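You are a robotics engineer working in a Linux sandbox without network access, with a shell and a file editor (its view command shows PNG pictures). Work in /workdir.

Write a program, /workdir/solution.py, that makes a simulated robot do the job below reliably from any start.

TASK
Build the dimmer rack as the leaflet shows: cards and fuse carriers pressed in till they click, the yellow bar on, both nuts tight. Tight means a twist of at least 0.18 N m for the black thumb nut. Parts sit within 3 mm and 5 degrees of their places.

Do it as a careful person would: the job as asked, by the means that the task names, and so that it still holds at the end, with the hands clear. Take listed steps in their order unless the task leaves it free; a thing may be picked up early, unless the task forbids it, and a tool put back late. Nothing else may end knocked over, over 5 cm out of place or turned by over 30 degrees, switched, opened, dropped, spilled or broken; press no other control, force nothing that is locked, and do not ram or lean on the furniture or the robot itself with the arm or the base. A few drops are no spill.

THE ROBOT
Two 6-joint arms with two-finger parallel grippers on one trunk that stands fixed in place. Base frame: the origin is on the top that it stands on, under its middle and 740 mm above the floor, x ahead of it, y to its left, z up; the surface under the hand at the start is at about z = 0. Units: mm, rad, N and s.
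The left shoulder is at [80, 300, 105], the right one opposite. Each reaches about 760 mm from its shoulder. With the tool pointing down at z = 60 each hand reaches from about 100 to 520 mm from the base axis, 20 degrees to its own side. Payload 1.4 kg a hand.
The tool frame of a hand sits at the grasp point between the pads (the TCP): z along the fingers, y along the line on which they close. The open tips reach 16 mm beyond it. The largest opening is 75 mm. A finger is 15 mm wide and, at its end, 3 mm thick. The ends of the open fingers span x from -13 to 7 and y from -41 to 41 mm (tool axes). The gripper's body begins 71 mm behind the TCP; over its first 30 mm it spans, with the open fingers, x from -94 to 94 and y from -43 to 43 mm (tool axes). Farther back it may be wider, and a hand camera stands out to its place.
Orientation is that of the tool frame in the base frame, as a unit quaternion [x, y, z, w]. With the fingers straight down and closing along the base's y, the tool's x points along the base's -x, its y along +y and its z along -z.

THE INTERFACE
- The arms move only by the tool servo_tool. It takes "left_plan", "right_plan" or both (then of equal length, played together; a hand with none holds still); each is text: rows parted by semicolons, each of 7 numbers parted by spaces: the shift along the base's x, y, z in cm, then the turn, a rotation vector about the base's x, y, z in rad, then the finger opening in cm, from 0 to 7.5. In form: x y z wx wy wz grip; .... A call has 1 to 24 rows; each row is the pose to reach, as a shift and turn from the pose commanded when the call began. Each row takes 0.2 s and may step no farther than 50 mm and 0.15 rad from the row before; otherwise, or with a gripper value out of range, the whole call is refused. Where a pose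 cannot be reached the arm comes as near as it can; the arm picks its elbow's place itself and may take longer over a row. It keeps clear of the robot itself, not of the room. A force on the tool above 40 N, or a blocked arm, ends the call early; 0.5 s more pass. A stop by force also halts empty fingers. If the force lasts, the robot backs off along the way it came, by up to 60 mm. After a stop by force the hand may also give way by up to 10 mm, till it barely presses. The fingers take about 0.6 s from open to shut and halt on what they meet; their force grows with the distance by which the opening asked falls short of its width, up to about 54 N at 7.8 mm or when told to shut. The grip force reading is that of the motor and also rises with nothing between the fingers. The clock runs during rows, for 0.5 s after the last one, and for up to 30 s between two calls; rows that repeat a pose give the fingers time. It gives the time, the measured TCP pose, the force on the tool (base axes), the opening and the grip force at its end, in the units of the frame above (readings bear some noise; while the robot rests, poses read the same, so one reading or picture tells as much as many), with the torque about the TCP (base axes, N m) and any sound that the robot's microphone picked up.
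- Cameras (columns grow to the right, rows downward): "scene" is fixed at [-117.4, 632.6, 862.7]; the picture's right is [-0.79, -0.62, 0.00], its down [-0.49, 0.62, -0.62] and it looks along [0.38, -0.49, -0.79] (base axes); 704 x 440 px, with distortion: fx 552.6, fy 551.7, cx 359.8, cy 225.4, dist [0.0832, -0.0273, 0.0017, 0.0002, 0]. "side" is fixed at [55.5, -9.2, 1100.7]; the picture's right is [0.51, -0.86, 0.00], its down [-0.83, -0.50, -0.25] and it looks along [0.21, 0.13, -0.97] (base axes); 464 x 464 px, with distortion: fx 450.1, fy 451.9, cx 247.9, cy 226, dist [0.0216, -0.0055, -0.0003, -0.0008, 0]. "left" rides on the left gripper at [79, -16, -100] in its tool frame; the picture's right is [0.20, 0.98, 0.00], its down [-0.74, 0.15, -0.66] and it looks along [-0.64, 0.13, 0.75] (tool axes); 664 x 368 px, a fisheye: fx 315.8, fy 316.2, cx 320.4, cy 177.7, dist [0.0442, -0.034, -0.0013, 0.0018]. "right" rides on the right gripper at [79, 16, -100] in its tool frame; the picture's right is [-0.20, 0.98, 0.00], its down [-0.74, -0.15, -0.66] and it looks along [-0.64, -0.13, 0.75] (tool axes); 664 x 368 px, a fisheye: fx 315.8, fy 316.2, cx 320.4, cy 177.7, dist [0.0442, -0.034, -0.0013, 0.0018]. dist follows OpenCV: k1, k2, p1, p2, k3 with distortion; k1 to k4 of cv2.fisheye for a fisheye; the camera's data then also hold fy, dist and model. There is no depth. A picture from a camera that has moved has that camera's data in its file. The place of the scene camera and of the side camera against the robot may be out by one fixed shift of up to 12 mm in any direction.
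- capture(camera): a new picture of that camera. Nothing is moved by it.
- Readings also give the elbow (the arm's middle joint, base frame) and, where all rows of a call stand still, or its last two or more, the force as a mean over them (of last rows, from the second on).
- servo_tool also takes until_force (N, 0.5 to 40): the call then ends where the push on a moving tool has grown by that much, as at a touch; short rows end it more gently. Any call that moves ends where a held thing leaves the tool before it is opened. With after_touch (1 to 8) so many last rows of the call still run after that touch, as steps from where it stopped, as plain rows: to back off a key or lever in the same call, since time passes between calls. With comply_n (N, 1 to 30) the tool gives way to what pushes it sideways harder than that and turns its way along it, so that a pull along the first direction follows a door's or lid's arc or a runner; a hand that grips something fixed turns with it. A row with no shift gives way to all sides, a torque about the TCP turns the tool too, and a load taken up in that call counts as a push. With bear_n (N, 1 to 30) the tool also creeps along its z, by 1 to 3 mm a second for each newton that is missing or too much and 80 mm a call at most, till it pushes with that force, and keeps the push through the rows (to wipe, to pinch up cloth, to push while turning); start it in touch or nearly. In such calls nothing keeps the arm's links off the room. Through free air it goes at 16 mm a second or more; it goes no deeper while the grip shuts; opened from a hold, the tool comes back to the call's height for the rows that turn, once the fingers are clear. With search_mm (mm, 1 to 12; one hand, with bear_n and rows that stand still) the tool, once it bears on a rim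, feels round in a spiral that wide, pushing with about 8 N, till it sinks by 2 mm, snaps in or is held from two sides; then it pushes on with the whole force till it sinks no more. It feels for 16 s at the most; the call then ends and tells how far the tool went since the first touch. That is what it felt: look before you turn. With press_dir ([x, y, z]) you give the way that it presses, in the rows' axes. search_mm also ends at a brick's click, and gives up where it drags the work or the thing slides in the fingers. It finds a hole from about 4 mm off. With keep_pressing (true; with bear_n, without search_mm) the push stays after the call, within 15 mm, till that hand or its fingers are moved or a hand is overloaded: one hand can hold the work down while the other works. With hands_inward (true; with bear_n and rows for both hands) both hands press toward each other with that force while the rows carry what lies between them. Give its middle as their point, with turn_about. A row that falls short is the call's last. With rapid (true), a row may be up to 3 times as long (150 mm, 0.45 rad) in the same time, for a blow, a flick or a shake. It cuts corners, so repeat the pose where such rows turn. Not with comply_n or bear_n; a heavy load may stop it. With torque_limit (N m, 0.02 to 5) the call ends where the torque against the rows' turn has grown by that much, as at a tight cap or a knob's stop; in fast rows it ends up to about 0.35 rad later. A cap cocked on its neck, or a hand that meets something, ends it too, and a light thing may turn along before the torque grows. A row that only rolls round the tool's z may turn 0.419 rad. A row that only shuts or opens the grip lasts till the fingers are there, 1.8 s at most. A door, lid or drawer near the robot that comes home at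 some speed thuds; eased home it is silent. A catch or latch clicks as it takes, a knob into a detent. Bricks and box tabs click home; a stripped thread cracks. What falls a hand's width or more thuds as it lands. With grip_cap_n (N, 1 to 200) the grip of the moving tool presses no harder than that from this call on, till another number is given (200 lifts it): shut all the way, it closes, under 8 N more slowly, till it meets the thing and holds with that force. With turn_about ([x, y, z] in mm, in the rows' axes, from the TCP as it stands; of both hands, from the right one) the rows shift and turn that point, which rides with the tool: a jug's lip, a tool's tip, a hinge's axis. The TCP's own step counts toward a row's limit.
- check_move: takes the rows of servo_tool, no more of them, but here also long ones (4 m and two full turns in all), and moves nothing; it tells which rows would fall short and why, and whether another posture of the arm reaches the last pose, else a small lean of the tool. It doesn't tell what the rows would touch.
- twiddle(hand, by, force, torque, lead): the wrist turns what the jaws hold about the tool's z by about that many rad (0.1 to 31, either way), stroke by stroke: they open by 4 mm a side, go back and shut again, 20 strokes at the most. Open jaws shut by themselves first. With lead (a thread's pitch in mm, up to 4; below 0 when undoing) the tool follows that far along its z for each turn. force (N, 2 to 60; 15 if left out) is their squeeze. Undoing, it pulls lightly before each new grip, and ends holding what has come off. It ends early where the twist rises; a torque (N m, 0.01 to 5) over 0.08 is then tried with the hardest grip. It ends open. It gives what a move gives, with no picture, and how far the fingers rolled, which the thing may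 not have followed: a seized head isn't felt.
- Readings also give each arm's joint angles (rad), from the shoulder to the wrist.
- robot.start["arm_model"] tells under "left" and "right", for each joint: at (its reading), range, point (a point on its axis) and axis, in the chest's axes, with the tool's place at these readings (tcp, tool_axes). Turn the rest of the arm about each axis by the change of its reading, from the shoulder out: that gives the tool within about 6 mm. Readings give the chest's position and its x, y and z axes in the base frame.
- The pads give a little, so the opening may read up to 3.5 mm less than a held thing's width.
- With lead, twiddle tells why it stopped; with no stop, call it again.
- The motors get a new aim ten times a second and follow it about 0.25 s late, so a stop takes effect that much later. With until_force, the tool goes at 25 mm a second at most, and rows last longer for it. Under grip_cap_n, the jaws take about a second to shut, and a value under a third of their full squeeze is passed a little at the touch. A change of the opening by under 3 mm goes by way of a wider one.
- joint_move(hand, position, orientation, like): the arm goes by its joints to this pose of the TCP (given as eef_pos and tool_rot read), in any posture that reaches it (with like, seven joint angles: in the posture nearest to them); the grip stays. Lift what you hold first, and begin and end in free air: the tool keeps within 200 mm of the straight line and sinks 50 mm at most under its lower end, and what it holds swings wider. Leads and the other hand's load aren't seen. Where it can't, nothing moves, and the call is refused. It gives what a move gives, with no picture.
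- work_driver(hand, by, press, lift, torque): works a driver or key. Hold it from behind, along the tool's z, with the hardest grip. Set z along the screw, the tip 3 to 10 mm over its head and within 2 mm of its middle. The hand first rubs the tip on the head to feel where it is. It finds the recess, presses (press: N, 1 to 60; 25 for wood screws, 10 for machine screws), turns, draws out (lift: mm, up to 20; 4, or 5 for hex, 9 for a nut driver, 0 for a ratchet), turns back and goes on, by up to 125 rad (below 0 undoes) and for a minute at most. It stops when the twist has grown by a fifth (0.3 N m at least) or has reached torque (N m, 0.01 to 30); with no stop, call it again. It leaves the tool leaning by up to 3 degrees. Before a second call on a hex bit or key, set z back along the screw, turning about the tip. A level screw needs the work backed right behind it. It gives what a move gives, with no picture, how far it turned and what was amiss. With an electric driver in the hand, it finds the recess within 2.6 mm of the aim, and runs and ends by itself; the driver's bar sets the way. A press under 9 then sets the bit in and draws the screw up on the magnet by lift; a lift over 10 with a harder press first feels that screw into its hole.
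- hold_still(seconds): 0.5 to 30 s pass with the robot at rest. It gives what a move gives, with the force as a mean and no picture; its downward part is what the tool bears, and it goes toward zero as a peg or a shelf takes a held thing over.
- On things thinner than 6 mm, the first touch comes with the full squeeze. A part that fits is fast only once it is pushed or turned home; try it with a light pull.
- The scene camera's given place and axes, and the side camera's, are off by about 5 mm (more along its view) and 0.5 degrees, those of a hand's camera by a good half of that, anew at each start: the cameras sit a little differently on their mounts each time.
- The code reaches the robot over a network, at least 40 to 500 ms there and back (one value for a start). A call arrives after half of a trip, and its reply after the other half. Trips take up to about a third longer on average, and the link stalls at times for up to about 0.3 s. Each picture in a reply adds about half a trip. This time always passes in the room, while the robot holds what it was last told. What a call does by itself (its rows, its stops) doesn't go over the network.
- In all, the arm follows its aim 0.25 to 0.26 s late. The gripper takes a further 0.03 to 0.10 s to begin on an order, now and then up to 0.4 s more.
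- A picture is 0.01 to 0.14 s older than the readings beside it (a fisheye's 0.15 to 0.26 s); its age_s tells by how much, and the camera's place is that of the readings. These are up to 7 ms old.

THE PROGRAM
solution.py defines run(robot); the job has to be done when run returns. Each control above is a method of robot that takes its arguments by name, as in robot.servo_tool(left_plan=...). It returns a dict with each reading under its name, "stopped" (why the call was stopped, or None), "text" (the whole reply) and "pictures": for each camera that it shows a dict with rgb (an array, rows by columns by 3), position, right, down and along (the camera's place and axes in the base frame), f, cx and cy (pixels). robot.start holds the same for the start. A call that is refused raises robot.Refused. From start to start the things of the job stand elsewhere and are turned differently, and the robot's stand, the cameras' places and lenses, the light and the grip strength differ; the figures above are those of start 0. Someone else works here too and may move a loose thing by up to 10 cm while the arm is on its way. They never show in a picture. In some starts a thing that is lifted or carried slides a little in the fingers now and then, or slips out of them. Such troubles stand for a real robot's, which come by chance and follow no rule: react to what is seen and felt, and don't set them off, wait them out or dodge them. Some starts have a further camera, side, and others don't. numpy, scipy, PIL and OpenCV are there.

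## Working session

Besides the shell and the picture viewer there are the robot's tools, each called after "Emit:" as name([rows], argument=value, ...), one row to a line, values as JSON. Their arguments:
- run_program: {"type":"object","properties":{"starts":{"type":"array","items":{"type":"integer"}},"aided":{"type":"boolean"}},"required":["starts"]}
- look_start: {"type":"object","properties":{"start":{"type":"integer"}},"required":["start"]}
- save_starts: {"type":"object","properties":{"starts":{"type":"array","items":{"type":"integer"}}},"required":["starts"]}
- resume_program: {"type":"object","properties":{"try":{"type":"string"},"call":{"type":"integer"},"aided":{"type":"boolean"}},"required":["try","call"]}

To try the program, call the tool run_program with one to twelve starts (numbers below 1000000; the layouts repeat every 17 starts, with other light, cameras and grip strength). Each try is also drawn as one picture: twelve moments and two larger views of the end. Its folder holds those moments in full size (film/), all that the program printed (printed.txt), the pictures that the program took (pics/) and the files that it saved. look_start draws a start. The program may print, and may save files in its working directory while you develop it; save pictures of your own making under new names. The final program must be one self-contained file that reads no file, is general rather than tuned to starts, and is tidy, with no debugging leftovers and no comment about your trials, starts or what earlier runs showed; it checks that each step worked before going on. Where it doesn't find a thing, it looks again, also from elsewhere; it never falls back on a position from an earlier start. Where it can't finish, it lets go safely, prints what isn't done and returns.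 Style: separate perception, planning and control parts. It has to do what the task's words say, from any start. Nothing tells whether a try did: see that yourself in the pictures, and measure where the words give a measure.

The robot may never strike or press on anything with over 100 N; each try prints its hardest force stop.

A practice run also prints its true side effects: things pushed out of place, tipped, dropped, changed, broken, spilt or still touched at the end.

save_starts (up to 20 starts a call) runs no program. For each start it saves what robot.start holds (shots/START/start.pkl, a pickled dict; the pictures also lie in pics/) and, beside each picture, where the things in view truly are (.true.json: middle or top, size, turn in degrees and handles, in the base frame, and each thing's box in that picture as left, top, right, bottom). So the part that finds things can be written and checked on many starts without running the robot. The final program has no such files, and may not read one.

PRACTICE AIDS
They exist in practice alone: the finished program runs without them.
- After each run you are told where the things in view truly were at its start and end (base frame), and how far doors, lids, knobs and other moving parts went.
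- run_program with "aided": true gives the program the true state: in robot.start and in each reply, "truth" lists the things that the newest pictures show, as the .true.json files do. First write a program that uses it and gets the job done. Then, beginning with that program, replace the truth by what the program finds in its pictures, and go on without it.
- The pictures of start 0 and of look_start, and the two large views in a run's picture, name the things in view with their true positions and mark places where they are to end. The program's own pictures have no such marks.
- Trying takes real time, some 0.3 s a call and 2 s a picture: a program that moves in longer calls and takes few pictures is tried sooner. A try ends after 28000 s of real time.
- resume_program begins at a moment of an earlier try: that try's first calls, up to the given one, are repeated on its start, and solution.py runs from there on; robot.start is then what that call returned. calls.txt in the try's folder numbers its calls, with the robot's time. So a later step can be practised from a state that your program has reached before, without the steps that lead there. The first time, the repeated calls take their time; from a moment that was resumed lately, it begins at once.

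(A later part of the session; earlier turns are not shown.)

```bash
cd /workdir; cat src/g_control.py src/h_job.py
```

```text
# =====================================================================================
# Control: rows for the arms, in true poses
# =====================================================================================

ROW_MM, ROW_RAD, ROWS_A_CALL, EMPTY_GAP = 44.0, 0.13, 24, 0.6
STIFFNESS = np.array([80.0, 80.0, 80.0, 10.0, 10.0, 10.0])
STICTION = np.radians([0.25, 0.4, 0.45, -0.45, 0.45, 0.45])


class Trouble(Exception):
    """A step has not worked. If things may not be as they are thought to be, it tells around which point."""

    def __init__(self, text, near=None):
        super().__init__(text)
        self.near = near


class Arm:
    """One arm: its last readings, what it was told last, and what it holds."""

    def __init__(self, robot, hand, model, arms):
        self.robot, self.hand, self.model, self.arms = robot, hand, model, arms
        self.opening, self.offsets, self.clicks = FULL_OPENING, [np.zeros(3)], 0
        self.load = self.hold = self.held_by = None
        self.take(robot.start)
        self.aim = self.read

    def take(self, reply):
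        R = Rotation.from_quat(reply[self.hand + "_tool_rot"]).as_matrix()
        self.raw, self.gap = pose(R, reply[self.hand + "_eef_pos"]), reply[self.hand + "_finger_gap"]
        self.force = np.array(reply.get(self.hand + "_mean force", reply[self.hand + "_force"]))
        self.torque = np.array(reply[self.hand + "_ft_torque"])

    @property
    def read(self):
        return moved(self.raw, -np.mean(self.offsets[-4:], axis=0))

    @property
    def q(self):
        return inverse(self.hand, self.read)[0]

    @property
    def tool(self):
        return self.model.tool(self.q)

    @property
    def aimed_q(self):
        return inverse(self.hand, self.aim)[0]

    @property
    def aimed_tool(self):
        return self.model.tool(self.aimed_q)

    def picture(self):
        """Takes a picture; the camera's place in it is a finer reading of the hand than the usual one."""
        picture = self.robot.capture(camera=self.hand)["pictures"][self.hand]
        axes = Rotation.from_matrix(np.array([picture[key] for key in ("right", "down", "along")]).T).as_matrix()
        read = pose(axes, picture["position"]) @ inv(MOUNT[self.hand])
        offset = self.raw[:3, 3] - read[:3, 3]
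        if np.linalg.norm(offset) < 4:
            self.offsets.append(offset)
        self.raw = moved(read, np.mean(self.offsets[-4:], axis=0))
        return picture

    def send(self, rows, **options):
        """Plays rows of joint readings. Gives the reason why the arm was stopped, or None."""
        for first in range(0, len(rows), ROWS_A_CALL):
            poses = forward(self.hand, np.array(rows[first:first + ROWS_A_CALL]))
            numbers = np.c_[(poses[:, :3, 3] - self.aim[:3, 3]) / 10, rotvec(poses[:, :3, :3] @ self.aim[:3, :3].T),
                            np.full(len(poses), self.opening / 10)]
            plan = ";".join(" ".join("%.4f" % value for value in row) for row in numbers)
            reply = self.robot.servo_tool(**{self.hand + "_plan": plan}, **options)
            for arm in self.arms.values():
                arm.take(reply)
            self.clicks += any(sound in str(reply.get("heard")) for sound in ("snap", "click"))
            self.aim = self.read if reply["stopped"] else poses[-1]
            if self.load and self.gap < EMPTY_GAP:
                part, self.load = self.load, None
                part.T = self.tool @ self.hold
                raise Trouble("the %s has slipped out" % part.kind, self.tool[:3, 3])
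            if reply["stopped"]:
                return reply["stopped"]
        return None

    def follow(self, path, pace=1.0, rest=1, **options):
        """Goes through joint readings, easing in and out; pace is a share of the highest usual speed."""
        path = np.concatenate([joint_line(a, b, 0.01) for a, b in zip(np.r_[[self.aimed_q], path], path)])
        poses = forward(self.hand, path)
        distance, angle = gap_between(poses[:-1], poses[1:])
        way = np.r_[0, np.cumsum(np.maximum(distance / ROW_MM, angle / ROW_RAD) / pace + 1e-9)]
        count = int(way[-1]) + 2
        steps = np.minimum(np.minimum(np.arange(count), np.arange(count)[::-1]) + 1, 2.0)
        marks = np.r_[np.cumsum(steps) / steps.sum(), np.ones(rest)] * way[-1]
        return self.send(np.stack([np.interp(marks, way, q) for q in path.T], 1), **options)

    def joints(self, poses):
        q, margin = self.model.joints(poses)
        if np.min(margin) < -0.02:
            raise Trouble("the %s hand can't reach that far" % self.hand)
        return np.clip(q, JOINT_LOW + 0.004, JOINT_HIGH - 0.004)

    def line(self, T, speed=100.0, **options):
        """Takes the tool straight to a true pose, at so many mm a second."""
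        return self.follow(self.joints(blend(self.aimed_tool, T, np.linspace(0, 1, 9)[1:])),
                           0.2 * speed / ROW_MM, **options)

    def settle(self, T, tolerance=1.0, tries=3):
        """Makes up for the joints' friction till the tool rests at a true pose, or touches something."""
        for _ in range(tries):
            distance, angle = gap_between(self.tool, T)
            log('         settle', self.tool[:3, 3] - T[:3, 3])  # DEV
            if distance < tolerance and angle < 0.012 * tolerance or np.linalg.norm(self.force) > 3.5:
                break
            self.aim = self.read
            self.line(T, 40.0)

    def centre(self, T):
        """Goes to a true pose nearby and shakes the joints' friction off, so that they rest where they are told to."""
        q, start = self.joints(T), self.aimed_q
        steps = int(np.abs(q - start).max() / 0.02) + 1
        rows = np.r_[np.linspace(start, q, steps + 1)[1:], q + np.outer(1.7 * (-0.8) ** np.arange(8), STICTION), [q]]
        self.send(np.clip(rows, JOINT_LOW + 0.004, JOINT_HIGH - 0.004))
        log('         centre', self.tool[:3, 3] - T[:3, 3], np.degrees(rotvec(self.tool[:3, :3] @ T[:3, :3].T)))  # DEV
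        if np.linalg.norm(self.force) < 3.5:
            self.aim = blend(self.aim, self.read, 0.7)

    def stir(self, tool, depth, radius, rock):
        """Sinks to some depth below a true pose in small circles, rocking about the upright by so much a mm."""
        rows = np.arange(ROWS_A_CALL)
        height = np.interp(rows, [0, 3, 12, 23], [3, 0, -0.7 * depth, -depth])
        reach = np.interp(rows, [0, 3, 16, 19, 23], [1.5, 2, radius, radius, 0.5])
        turns = axis_turn(2, rock * reach * np.sin(0.65 * rows + 1))
        shifts = np.c_[reach * np.cos(rows * math.pi / 3), reach * np.sin(rows * math.pi / 3), height]
        return self.send(self.joints(pose(turns @ tool[:3, :3], tool[:3, 3] + shifts)))

    def push(self, force):
        """Bears straight down on what the fingertips touch, by straining each joint just as much as that takes."""
        points, axes, tool = arm_chain(self.hand, self.q)
        pivots = np.r_[[ARM_BASE[self.hand]], points, points[3:]]
        give = (np.cross(apply(tool, PAD_Z * EZ) - pivots, -force / 1000 * EZ) * axes).sum(axis=1) / STIFFNESS
        q = np.clip(self.q + give, JOINT_LOW + 0.004, JOINT_HIGH - 0.004)
        return self.follow([q], 0.2, rest=3)

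    def grip(self, opening, **options):
        self.opening = float(np.clip(opening, 0, FULL_OPENING))
        return self.send([self.aimed_q] * 2, **options)


# =====================================================================================
# The job, part 1: getting about and looking
# =====================================================================================


def slab(top):
    return [(Body([box((-330, 420), (-700, 700), (-10, top), ANY, traced=False)]), ORIGIN)]


def bench_points(x, y, step):
    points = np.array([(a, b, 15.0) for a in np.arange(*x, step) for b in np.arange(*y, step)])
    return points[FIXTURE.distance(points + 25 * EZ) > 5]


class Looker:
    """Moves the arms through free air and keeps the scene up to date."""

    def __init__(self, robot):
        self.scene = Scene(robot)
        self.arms, self.rng = self.scene.arms, self.scene.rng

    def balls(self, arm):
        balls = gripper_balls(arm.hand, round(max(arm.gap, arm.opening)))
        return np.r_[balls, load_balls(arm.load.kind, arm.hold)] if arm.load else balls

    def travel(self, arm, goal, opening=None):
        """Takes an arm to joint readings; the other one makes way if it has to and can."""
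        other, arm.opening = self.arms[other_hand(arm.hand)], arm.opening if opening is None else opening
        obstacles = self.scene.obstacles(arm.hand)
        if not other.load and arm_clearance(arm.model, joint_line(arm.aimed_q, goal), self.balls(arm),
                                            other.model.things(other.q, other.gap), 50.0)[-1] < 45:
            self.park(other)
            obstacles = self.scene.obstacles(arm.hand)
        path = plan_path(arm.model, arm.aimed_q, goal, self.balls(arm), obstacles, self.rng)
        if path is None:
            raise Trouble("there is no free way for the %s arm" % arm.hand)
        if arm.follow(path, 0.7 if arm.load else 1.0, rest=2):
            raise Trouble("the %s arm was stopped on its way" % arm.hand, arm.tool[:3, 3])

    def travel_to(self, arm, tool, opening=None):
        self.travel(arm, arm.model.joints(tool)[0], opening)

    def park(self, arm):
        if np.abs(arm.aimed_q - REST).max() > 0.1:
            path = plan_path(arm.model, arm.aimed_q, REST, self.balls(arm), self.scene.obstacles(arm.hand), self.rng)
            if path is None or arm.follow(path):
                raise Trouble("the %s arm can't draw back" % arm.hand)

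    def free_arms(self):
        return [arm for arm in self.arms.values() if not arm.load]

    def view_options(self, arm, sight):
        scene = self.scene
        obstacles = scene.obstacles(arm.hand)
        return plan_views(arm.model, arm.q, sight, scene.lens[arm.hand], scene.free_cells(arm.hand, FULL_OPENING),
                          gripper_balls(arm.hand, FULL_OPENING), obstacles,
                          [t for t in obstacles if not any(t is u for u in scene.unseen)], self.rng)

    def note(self, sight, view):
        sight.note(view.camera, view.lens, self.scene.free_cells(view.hand, view.stances[view.hand][1]),
                   self.scene.things() + view.robot_parts[3:])

    def gather(self, sight, count, arms, take=None):
        """Takes so many views of a sight, each from where it adds most."""
        views = []
        for _ in range(count):
            options = sorted(((gain, arm.hand, q) for arm in arms for gain, q in self.view_options(arm, sight)[:3]),
                             key=lambda option: -option[0])
            for _, hand, q in options[:3]:
                try:
                    self.travel(self.arms[hand], q, FULL_OPENING)
                except Trouble:
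                    continue
                views.append((take or self.scene.look)(hand))
                self.note(sight, views[-1])
                break
        return views

    def survey(self):
        """Finds the fixture from high up, then the parts from nearer by."""
        scene, views = self.scene, []
        for arm in self.arms.values():
            arm.follow([REST])
        scene.unseen = slab(175) + [(Body([box((170, 900), (-700, 700), (0, 300), ANY, traced=False),
                                          box((-900, 900), (-900, -470), (0, 900), ANY, traced=False)]), ORIGIN)]
        for _ in range(3):
            for arm, side in zip(self.arms.values(), (1, -1)):
                sight = Sight(bench_points((-170, 171), (-250, 451), 40.0) * (1, side, 1), 380.0)
                views += self.gather(sight, 3, [arm], scene.snap)
                self.park(arm)
            if scene.calibrate(views):
                break
        else:
            raise Trouble("the kitting board isn't to be seen")
        scene.unseen = slab(125) + [(LEAFLET, shift(265, y)) for y in (-110, 90)]
        sight = Sight(bench_points((-300, 201), (-540, 521), 30.0), 300.0)
        for view in views:
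            self.note(sight, view)
        for arm in self.arms.values():
            views += self.gather(sight, 6, [arm])
            self.park(arm)
            sight_fingers([view for view in views if view.hand == arm.hand], arm.model)
            arm.model.refit()
        scene.find_missing(views)
        scene.unseen = []

    def search(self, kind, near=None):
        """Looks for missing parts till one of a kind is found: near a place first, then all over the bench."""
        scene, arms = self.scene, self.free_arms()
        scene.unseen, wanted = slab(125), scene.missing()[kind]
        boxes = [(BENCH_LOW, BENCH_HIGH, 8)] * 2
        if near is not None:
            boxes.insert(0, (near - (150, 150, 400), near + (150, 150, 400), 4))
        try:
            for low, high, count in boxes:
                low, high = np.maximum(low, BENCH_LOW), np.minimum(high, BENCH_HIGH)
                sight = Sight(bench_points((low[0], high[0]), (low[1], high[1]), 30.0), 280.0)
                scene.find_missing(self.gather(sight, count, arms), low, high)
                if scene.missing()[kind] < wanted:
                    return
        finally:
            scene.unseen = []
        raise Trouble("a %s is nowhere to be seen" % kind)

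    def look_round(self, parts, count):
        """Views of some parts from several sides."""
        scene = self.scene
        skins = [apply(scene.pose_of(part), SKINS[part.kind][0].points) for part in parts]
        scene.unseen = slab(125)
        views = self.gather(Sight(np.concatenate([skin[::len(skin) // 20 + 1] for skin in skins]), 240.0),
                            count, self.free_arms())
        scene.unseen = []
        return views

    def review(self, point):
        """Looks at the parts around a point again, and searches for those that are gone."""
        scene = self.scene
        parts = [part for part in scene.parts if not part.place
                 and np.linalg.norm((scene.middle_of(part) - point)[:2]) < 140]
        views = self.look_round(parts, 3) if parts else []
        gone = [part for part in parts if not scene.locate(part, views, 3.0, 0.1) and not scene.holder(part)]
        scene.parts = [part for part in scene.parts if part not in gone]
        for part in gone:
            if scene.missing()[part.kind]:
                self.search(part.kind, scene.middle_of(part))

    def watch(self, arm, place):
        """Takes a view with the free hand of what the working hand's camera sees least well:
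        the lower end of the held part and the fixture around its place."""
        scene, helper = self.scene, self.arms[other_hand(arm.hand)]
        skin, T = SKINS[arm.load.kind][0], scene.pose_of(arm.load)
        low = np.flatnonzero((skin.points[:, 2] < 40) & (abs(skin.normals[:, 2]) < 0.5))[::3]
        away = np.linalg.norm(FIXTURE.edge - apply(place.T, place.rim * EZ), axis=1)
        around = self.rng.choice(np.argsort(away)[:400], len(low) // 2 + 1)
        sight = Sight(np.r_[apply(T, skin.points[low]), FIXTURE.edge[around]], 200.0,
                      np.r_[skin.normals[low] @ T[:3, :3].T, unit(FIXTURE.sides[around].sum(axis=1))])
        sight.note(arm.tool @ arm.model.mount, scene.lens[arm.hand], scene.free_cells(arm.hand, arm.gap), [])
        scene.unseen = [(body, moved(B, -drop * EZ)) for body, B in arm.model.things(arm.q, arm.gap)
                        for drop in (place.rise / 2, place.rise)]
        views = self.gather(sight, 1, [helper])
        if not views:
            self.park(helper)
        scene.unseen = []
        return [view for view in views if view.sighting]
```

```bash
cd /workdir; cat src/i_handle.py src/j_fit.py src/k_job.py
```

```text
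# =====================================================================================
# The job, part 2: handling the parts
# =====================================================================================


def squared(hold, grip):
    """A part's pose in the hand once the pads have centred and aligned it."""
    line, middle = hold[:3, :3] @ grip[:3, 1], apply(hold, apply(grip, PAD_Z * EZ))
    return shift(*middle * (1, 0, 1)) @ pose(rot(np.cross(line, EY))) @ shift(*-middle) @ hold


def hold_information(hold, slide, twist):
    """How firmly a held part's pose is known, if it may have slid and twisted so much between the pads."""
    to_tool = shift(z=-PAD_Z) @ hold
    lever = np.array([six(to_tool @ small(1e-3 * row) @ inv(to_tool)) for row in np.eye(6)]).T / 1e-3
    return lever.T @ np.diag(np.array([slide, 0.7, slide, 0.02, twist, 0.02]) ** -2.0) @ lever


def lift_for(part):
    """How far a part has to be lifted to be free."""
    x, y, z = min(apply(part.T, part.body.corners), key=lambda corner: corner[2])
    return RACK_TOP + 8 - z if abs(x - SLOT_X) < 52 and abs(y) < 80 and z < RACK_TOP - 10 else LIFT


def gap_suits(gap, width):
    return max(width - 4.5, EMPTY_GAP) < gap < width + 2.5


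class Handler(Looker):
    """Picks parts up, passes them from hand to hand and lays them down."""

    def route_for(self, part, place, aside=False):
        scene, arm, grips = self.scene, self.scene.holder(part), GRIPS[part.kind].shunning(part.bad_grips)
        obstacles = scene.things([part])
        if arm:
            grips = grips.plus(inv(arm.hold), *arm.held_by)
            starts = {hand: np.r_[np.full(len(grips.T) - 1, np.inf), 0 if hand == arm.hand else np.inf] for hand in HANDS}
        else:
            picks = {hand: Choices(scene.models[hand], grips, part.T[None], grips.cost, obstacles, rise=lift_for(part))
                     for hand in HANDS}
            starts = {hand: picks[hand].by_grip for hand in HANDS}
        route = plan_route(scene.models, grips, starts, place, obstacles, self.rng, aside)
        if route:
            route.part, route.place = part, place
            route.pick = None if arm else picks[route.hand].tool_for(route.grip)
        return route

    def approach(self, arm, part, tool, width):
        """Brings the open fingers round a part that lies about or that the other hand holds."""
        scene, planned = self.scene, self.scene.middle_of(part)
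        G = inv(scene.pose_of(part)) @ tool
        self.travel_to(arm, tool @ backed(BACK_OFF), width + FINGER_PLAY)
        view = scene.look(arm.hand)
        if not scene.locate(part, [view], 1.0, 0.02) or np.linalg.norm(scene.middle_of(part) - planned) > 6:
            raise Trouble("the %s isn't where it was" % part.kind, planned)
        for other in [] if scene.holder(part) else scene.strays(view, planned):
            if other is not part and not scene.locate(other, [view], 3.0, 0.1):
                raise Trouble("the %s isn't where it was" % other.kind, scene.middle_of(other))
        tool = scene.pose_of(part) @ G
        arm.line(tool @ backed(REACH + 6), 80.0, until_force=12)
        arm.settle(tool @ backed(REACH + 6), 1.5)
        met = arm.line(tool, 25.0, until_force=12)
        if not met:
            arm.settle(tool, 1.0)
        return not met

    def take(self, arm, part, tool, grips, grip):
        scene, width, giver = self.scene, grips.width[grip], self.scene.holder(part)
        G = inv(scene.pose_of(part)) @ tool
        arrived = self.approach(arm, part, tool, width)
        hold = squared(inv(arm.tool) @ scene.pose_of(part), G)
        if arrived:
            arm.grip(0.0)
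        log('      gripped', part.kind, 'width', width, 'gap', arm.gap, 'off', six(inv(scene.pose_of(part) @ G) @ arm.tool) * [1, 1, 1, 57, 57, 57])  # DEV
        if not arrived or not gap_suits(arm.gap, width):
            part.bad_grips.append(G)
            arm.grip(max(width + FINGER_PLAY, arm.gap + 8 * arrived))
            arm.line(arm.tool @ backed(BACK_OFF), 60.0)
            raise Trouble("the fingers didn't get the %s" % part.kind, scene.middle_of(part))
        if giver:
            giver.load = None
        arm.load, arm.hold, arm.held_by = part, hold, (width, grips.fits[grip])
        if giver:
            self.draw_back(giver, FINGER_PLAY, BACK_OFF)
        else:
            arm.line(moved(arm.aimed_tool, lift_for(part) * EZ), 50.0)
        self.check_hold(arm)

    def check_hold(self, arm, views=None, slide=1.5, twist=0.05):
        """Measures how the part sits between the pads."""
        part = arm.load
        if not gap_suits(arm.gap, arm.held_by[0]):
            arm.held_by = (round(arm.gap), False)
        part.information = hold_information(arm.hold, slide, twist)
        if not (self.scene.locate(part, views or [self.scene.look(arm.hand)], 0.2, 0.003)
                or self.scene.locate(part, self.look_round([part], 2), slide, twist)):
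            raise Trouble("the %s doesn't sit in the hand as it did" % part.kind, self.scene.middle_of(part))

    def draw_back(self, arm, play, back):
        arm.grip(arm.held_by[0] + play)
        arm.line(arm.aimed_tool @ backed(back), 60.0)

    def let_go(self, arm, play, back):
        part = arm.load
        part.T, arm.load = self.scene.pose_of(part), None
        self.draw_back(arm, play, back)

    def carry(self, arm, tool, look=lambda: None):
        """Takes a held part to where it is with the tool at a pose, and makes sure that it hasn't slid far."""
        hold = arm.hold
        self.travel_to(arm, tool)
        self.check_hold(arm, look(), 3.0, 0.1)
        distance, angle = gap_between(inv(hold), inv(arm.hold))
        if distance > 5 or angle > 0.12:
            raise Trouble("the %s has slid in the fingers" % arm.load.kind)

    def pass_over(self, route):
        giver, taker = self.arms[route.hand], self.arms[other_hand(route.hand)]
        G = route.grips.T[route.grip] @ inv(route.tool) @ route.take_tool
        self.carry(giver, route.tool)
        self.take(taker, route.part, self.scene.pose_of(route.part) @ G, route.grips, route.take)

    def lay(self, route):
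        arm, part = self.arms[route.hand], route.part
        T = route.tool @ arm.hold
        self.carry(arm, moved(route.tool, LIFT * EZ))
        arm.line(moved(T, 6 * EZ) @ inv(arm.hold), 60.0, until_force=8)
        arm.settle(moved(T, 6 * EZ) @ inv(arm.hold), 1.5)
        arm.line(moved(T, -0.5 * EZ) @ inv(arm.hold), 15.0, until_force=8)
        self.let_go(arm, FINGER_PLAY, BACK_OFF)
        part.set_aside = True
        if not self.scene.locate(part, [self.scene.look(arm.hand)], 2.0, 0.05):
            raise Trouble("the %s hasn't stayed where it was laid" % part.kind, self.scene.middle_of(part))


# =====================================================================================
# The job, part 3: fitting the parts
# =====================================================================================

PRESS_FORCES = (7.0, 12.0, 16.0, 20.0, 24.0, 27.0)
PITCH, RUN_SQUEEZE = 1.0, 35.0
SEATED_TORQUE, TIGHT_TORQUE, NUT_STIFFNESS = 0.15, 0.28, 0.7


class Place:
    """Where a part belongs. Above that: where it meets the rim of its hole, where it rests before it is pressed or
    screwed home, and where it is lined up. Also how far the fingers open and draw back from it."""

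    def __init__(self, name, kind, at, rim, rest):
        self.name, self.kind, self.T, self.rim, self.rest = name, kind, shift(*at), rim, rest
        self.rise, self.play, self.back = (rim + 9.0, FINGER_PLAY, 14.0) if kind == "nut" else (rim + 14.0, 6.0, 35.0)

    def offset(self, T):
        """How far the top of a part is beside this place at the most, and how far above it."""
        top = SHAPES[self.kind].high[:, 2].max()
        ends = np.array([(0.0, y, top) for _, y in STUDS] if self.kind == "bar" else [(0.0, 0.0, top)])
        points = apply(T, ends) - self.T[:3, 3]
        return np.linalg.norm(abs(points[:, :2]) - abs(ends[:, :2]), axis=1).max(), points[:, 2].max() - top


def slot(number, kind):
    return Place("the %s in slot %d" % (kind, number), kind, (SLOT_X, SLOT_Y[number - 1], SEAT_Z),
                 GUIDE_TOP - SEAT_Z - 8, 6.5)


STEPS = [[slot(3, "control card"), slot(1, "power card")],
         [slot(number, "triac card") for number in (2, 4, 5)],
         [Place("fuse carrier %d" % (k + 1), "fuse carrier", (x, y, SOCKET_TOP - 22), 22.0, 6.5)
          for k, (x, y) in enumerate(SOCKETS)],
         [Place("the bar", "bar", (STUDS[0][0], 0, RACK_TOP), STUD_TOP - RACK_TOP, 0.0)],
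         [Place("nut %d" % (k + 1), "nut", (x, y, RACK_TOP + 10.5), STUD_TOP - RACK_TOP - 10.5, 6.0)
          for k, (x, y) in enumerate(STUDS)]]
PLACES = [place for step in STEPS for place in step]


class Fitter(Handler):
    """Brings held parts into their places and makes them fast."""

    def views(self, arm, hands):
        views = [self.scene.look(hand) for hand in hands]
        return [view for view in views if view.sighting or view.hand == arm.hand]

    def height(self, arm, place):
        return place.offset(self.scene.pose_of(arm.load))[1]

    def hover(self, arm, T, hands):
        """Holds a part still at a pose, as the cameras see it."""
        for _ in range(3):
            arm.centre(T @ inv(arm.hold))
            self.check_hold(arm, self.views(arm, hands), 1.0, 0.03)
            off = apply(inv(T) @ self.scene.pose_of(arm.load), arm.load.body.corners) - arm.load.body.corners
            log('      hover', six(inv(T) @ self.scene.pose_of(arm.load)) * [1, 1, 1, 57, 57, 57])  # DEV
            if np.abs(off).max() < 1.8:
                break

    def enter(self, arm, place, T, hands, radius):
        """Feels the part into its hole and down to where it rests. Tells whether it has got there."""
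        def tool_at(height):
            return moved(T, height * EZ) @ inv(arm.hold)

        if place.kind not in CARDS:
            arm.stir(tool_at(place.rim), 5.0, radius, 1 / STUDS[0][1] if place.kind == "bar" else 0.0)
        arm.line(tool_at(max(place.rim - 11, place.rest - 2)), 15.0)
        log('      entered', place.offset(self.scene.pose_of(arm.load)), 'rim', place.rim, 'F', arm.force, true_near(arm))  # DEV
        if place.kind == "nut":
            self.check_hold(arm, self.views(arm, hands), 1.0, 0.03)
            beside, above = place.offset(self.scene.pose_of(arm.load))
            log('      nut seen', beside, above)  # DEV
            return beside < 1.8 and above < place.rest + 2
        if self.height(arm, place) > place.rim - 6:
            return False
        arm.line(tool_at(place.rest + 8), 40.0, until_force=10)
        arm.stir(tool_at(place.rest + 3), 5.0, 1.0, 0.0)
        log('      rests', place.offset(self.scene.pose_of(arm.load)), 'F', arm.force, true_near(arm))  # DEV
        return self.height(arm, place) < place.rest + 7

    def press(self, arm, place):
        """Presses the part home, harder and harder till it clicks. Tells whether it is home."""
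        clicks = arm.clicks
        for force in PRESS_FORCES[:1 if place.kind == "bar" else None]:
            stopped = arm.push(force)
            log('      pressed', force, place.offset(self.scene.pose_of(arm.load)), 'F', arm.force, true_near(arm))  # DEV
            if stopped or arm.clicks > clicks:
                break
        if not stopped:
            arm.push(force / 3)
        arm.push(0.0)
        log('      eased', place.offset(self.scene.pose_of(arm.load)), 'F', arm.force, true_near(arm))  # DEV
        return arm.clicks > clicks or self.height(arm, place) < 2

    def fit(self, route):
        scene, arm, part, place = self.scene, self.arms[route.hand], route.part, route.place
        T, hands = route.tool @ arm.hold, [arm.hand]

        def look():
            views = self.watch(arm, place)
            hands.extend(view.hand for view in views)
            return views + [scene.look(arm.hand)]

        self.carry(arm, moved(route.tool, place.rise * EZ), look)
        try:
            for radius in (2.5, 2.5, 4.0, 3.0):
                self.hover(arm, moved(T, (place.rim + 5) * EZ), hands)
                if self.enter(arm, place, T, hands, radius) and (place.kind == "nut" or self.press(arm, place)):
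                    break
                arm.line(moved(T, (place.rim + 7) * EZ) @ inv(arm.hold), 25.0)
            else:
                raise Trouble("%s doesn't go in" % place.name)
        except Trouble:
            arm.line(moved(T, place.rise * EZ) @ inv(arm.hold), 25.0)
            raise
        self.let_go(arm, place.play, place.back)
        self.confirm(part, place, moved(T, place.rest * (place.kind == "nut") * EZ), self.views(arm, hands))

    def confirm(self, part, place, T, views):
        """Makes sure that a part that has been let go is at a pose in its place."""
        part.T, part.information = T, spring_at(part.body.middle, 1.5, 0.02)
        seen = self.scene.locate(part, views, 2.0, 0.02)
        beside, above = place.offset(part.T)
        log('      confirm', place.name, seen, beside, above, true_near(None, part.T[:3, 3]))  # DEV
        if not seen or beside > 4 or above > place.offset(T)[1] + 3:
            raise Trouble("%s hasn't stayed in" % place.name, self.scene.middle_of(part))
        part.T, part.place, part.fast = T, place, place.kind != "nut"

    def run_down(self, arm, tools, drags):
        """Turns a gripped nut along some tool poses. Tells whether it has met the bar."""
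        if arm.follow(arm.joints(tools[1:]), 1.13, torque_limit=SEATED_TORQUE):
            return True
        drags.append(arm.torque[2])
        return drags[-1] - np.median(drags) > SEATED_TORQUE

    def tighten(self, arm, tools, drags):
        """Turns a gripped nut in ever smaller steps. Tells whether the wrist has felt that it is tight."""
        at, twists = 0.0, [0.0, 0.0]
        while min(twists[-2:]) < TIGHT_TORQUE:
            at += np.clip(0.7 * (TIGHT_TORQUE - twists[-1]) / NUT_STIFFNESS, 0.015, 0.2) / STROKE_STEP
            if at > len(tools) - 1 or len(twists) > 30 or not gap_suits(arm.gap, NUT_WIDTH):
                return False
            arm.follow([arm.joints(blend(tools[int(at)], tools[math.ceil(at)], at % 1))], 0.5, rest=2)
            twists.append(arm.torque[2] - np.median(drags))
            log('      twist %.2f at %.2f' % (twists[-1], at * STROKE_STEP), true_near(arm))  # DEV
        return True

    def stroke(self, arm, tools, seated, drags):
        """Grips a nut, runs it down or tightens it, opens and turns back. Gives the angle and whether it is done."""
        arm.settle(tools[0], 1.5, 2)
        arm.grip(0.0, grip_cap_n=200 if seated else RUN_SQUEEZE)
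        gripped = gap_suits(arm.gap, NUT_WIDTH)
        done = gripped and (self.tighten if seated else self.run_down)(arm, moved(tools, -1.5 * EZ), drags)
        last = np.argmin(gap_between(tools, arm.tool)[1])
        log('      stroke', 'gap', arm.gap, 'angle', last, 'M', arm.torque, 'F', arm.force, done, true_near(arm))  # DEV
        arm.grip(NUT_WIDTH + FINGER_PLAY, grip_cap_n=200)
        arm.follow(arm.joints(tools[last::-1]), 1.13)
        if not gripped:
            raise Trouble("the fingers didn't get the nut")
        return last * STROKE_STEP, done

    def screw(self, part):
        """Runs a nut down its stud, stroke by stroke, and tightens it."""
        scene, place = self.scene, part.place
        hand, tools = plan_strokes(scene.models, place, scene.things([part]))
        arm, height, middle = self.arms[hand], place.offset(part.T)[1], len(tools) // 2
        sunk = PITCH * STROKE_STEP * np.arange(len(tools))[:, None] / (2 * math.pi)
        log('   strokes', hand, len(tools), tools[0][:3, 2], true_near(None, part.T[:3, 3]))  # DEV
        self.park(self.arms[other_hand(hand)])
        self.travel_to(arm, moved(tools[middle], (height + place.back) * EZ), NUT_WIDTH + FINGER_PLAY)
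        seated, tight, drags, left = False, False, [0.05], 2 * math.pi * (height + 3) / PITCH
        try:
            scene.look(hand)
            arm.line(moved(tools[middle], height * EZ), 30.0, until_force=12)
            arm.follow(arm.joints(moved(tools[middle::-1], height * EZ)))
            while left > 0 and not tight:
                angle, done = self.stroke(arm, moved(tools, (height - sunk) * EZ), seated, drags)
                seated, tight = done, seated and done
                left, height = left - max(angle, 1.0), max(height - PITCH * angle / (2 * math.pi), 0.0)
        finally:
            arm.follow(arm.joints(moved(tools[:middle + 1], height * EZ)))
            arm.line(moved(arm.aimed_tool, place.back * EZ), 40.0)
            part.T, part.information = moved(place.T, height * EZ), spring_at(part.body.middle, 2.0, 0.02)
            seen = scene.locate(part, [scene.look(hand)], 2.0, 0.02)
            beside, above = place.offset(part.T)
            log('      screwed', seen, beside, above, tight, true_near(arm))  # DEV
            if not seen or beside > 4:
                part.place = None
                raise Trouble("%s has come off" % place.name, scene.middle_of(part))
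            part.T, part.fast = moved(place.T, max(above, 0.0) * EZ), tight and above < 2.5


# =====================================================================================
# The job, part 4: what comes next
# =====================================================================================


class Job(Fitter):
    def unfinished(self, places):
        return [place for place in places if not any(part.place is place and part.fast for part in self.scene.parts)]

    def route_aside(self, part):
        return self.route_for(part, next(place for place in self.unfinished(PLACES) if place.kind == part.kind), True)

    def best_route(self, parts, places):
        """The cheapest route of any of the parts to the first of the places that has a good one."""
        routes = []
        for place in places:
            routes += filter(None, [self.route_for(part, place) for part in parts if part.kind == place.kind])
            if any(route.cost < DEAD_END for route in routes):
                break
        return min(routes, key=lambda route: route.cost, default=None)

    def choose(self, places):
        """A route for a part that is wanted now, or for one that is in its way."""
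        scene, held = self.scene, [arm.load for arm in self.arms.values() if arm.load]
        if held:
            return self.best_route(held, places) or self.route_aside(held[0])
        wanted = [part for part in scene.lying() if part.kind in [place.kind for place in places]]
        route = self.best_route([part for part in wanted if not scene.lying_on(part)], places)
        if route and route.cost < DEAD_END:
            return route
        for place in places:
            if scene.missing()[place.kind]:
                self.search(place.kind)
                return None
        spots = np.array([scene.middle_of(part) for part in wanted] + [place.T[:3, 3] for place in places])
        others = [(min(part.body.distance(apply(inv(part.T), spots), 80.0)), part) for part in scene.lying()
                  if part not in wanted and not part.set_aside and not scene.lying_on(part)]
        covers = [cover for part in wanted for cover in scene.lying_on(part) if not scene.lying_on(cover)]
        for part in covers + [part for away, part in sorted(others, key=lambda pair: pair[0]) if away < 80]:
            aside = self.route_aside(part)
            if aside:
                return aside
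        route = self.best_route(wanted, places)
        if not route:
            raise Trouble("there is no way to get a %s to its place" % places[0].kind, spots[0])
        return route

    def advance(self, places):
        """Does the next thing that brings a part nearer to one of these places."""
        started = [part for part in self.scene.parts if part.place in places]
        if started:
            return self.screw(started[0])
        route = self.choose(places)
        route and log('  route', route.part.kind, self.scene.middle_of(route.part), 'held' if route.pick is None else 'pick', route.hand, route.action, route.place.name, 'cost %.1f' % route.cost, describe(route.grips, route.grip), route.action == 'pass' and describe(route.grips, route.take), route.tool[:3, 3])  # DEV
        if route and route.pick is not None:
            self.take(self.arms[route.hand], route.part, route.pick, route.grips, route.grip)
        elif route:
            {"pass": self.pass_over, "lay": self.lay, "fit": self.fit}[route.action](route)

    def attempt(self, action, *arguments):
        """Does something. If that goes wrong, it looks at what has happened and gives False."""
        try:
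            action(*arguments)
            return True
        except Trouble as trouble:
            log('TROUBLE', trouble)  # DEV
            self.scene.unseen = []
            if trouble.near is not None and action != self.review:
                self.attempt(self.review, trouble.near)
            return False

    def put_down(self):
        """Lays aside whatever is still held."""
        for _ in range(4):
            held = [arm.load for arm in self.arms.values() if arm.load]
            route = held and self.route_aside(held[0])
            if route:
                self.attempt({"pass": self.pass_over, "lay": self.lay}[route.action], route)

    def build(self):
        if any(self.attempt(self.survey) for _ in range(2)):
            for kind in KIT:
                if self.scene.missing()[kind]:
                    self.attempt(self.search, kind)
            for step in STEPS:
                turns, troubles = 12 * len(step), 4 + 3 * len(step)
                while self.unfinished(step) and turns and troubles:
                    checkpoint(self, self.unfinished(step)[0])  # DEV
                    turns, troubles = turns - 1, troubles - (not self.attempt(self.advance, self.unfinished(step)))
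            self.put_down()
        for arm in self.arms.values():
            self.attempt(self.park, arm)
        undone = [place.name for place in self.unfinished(PLACES)]
        print("Not done: " + ", ".join(undone) if undone else "The rack is built.")


def run(robot):
    Job(robot).build()
```

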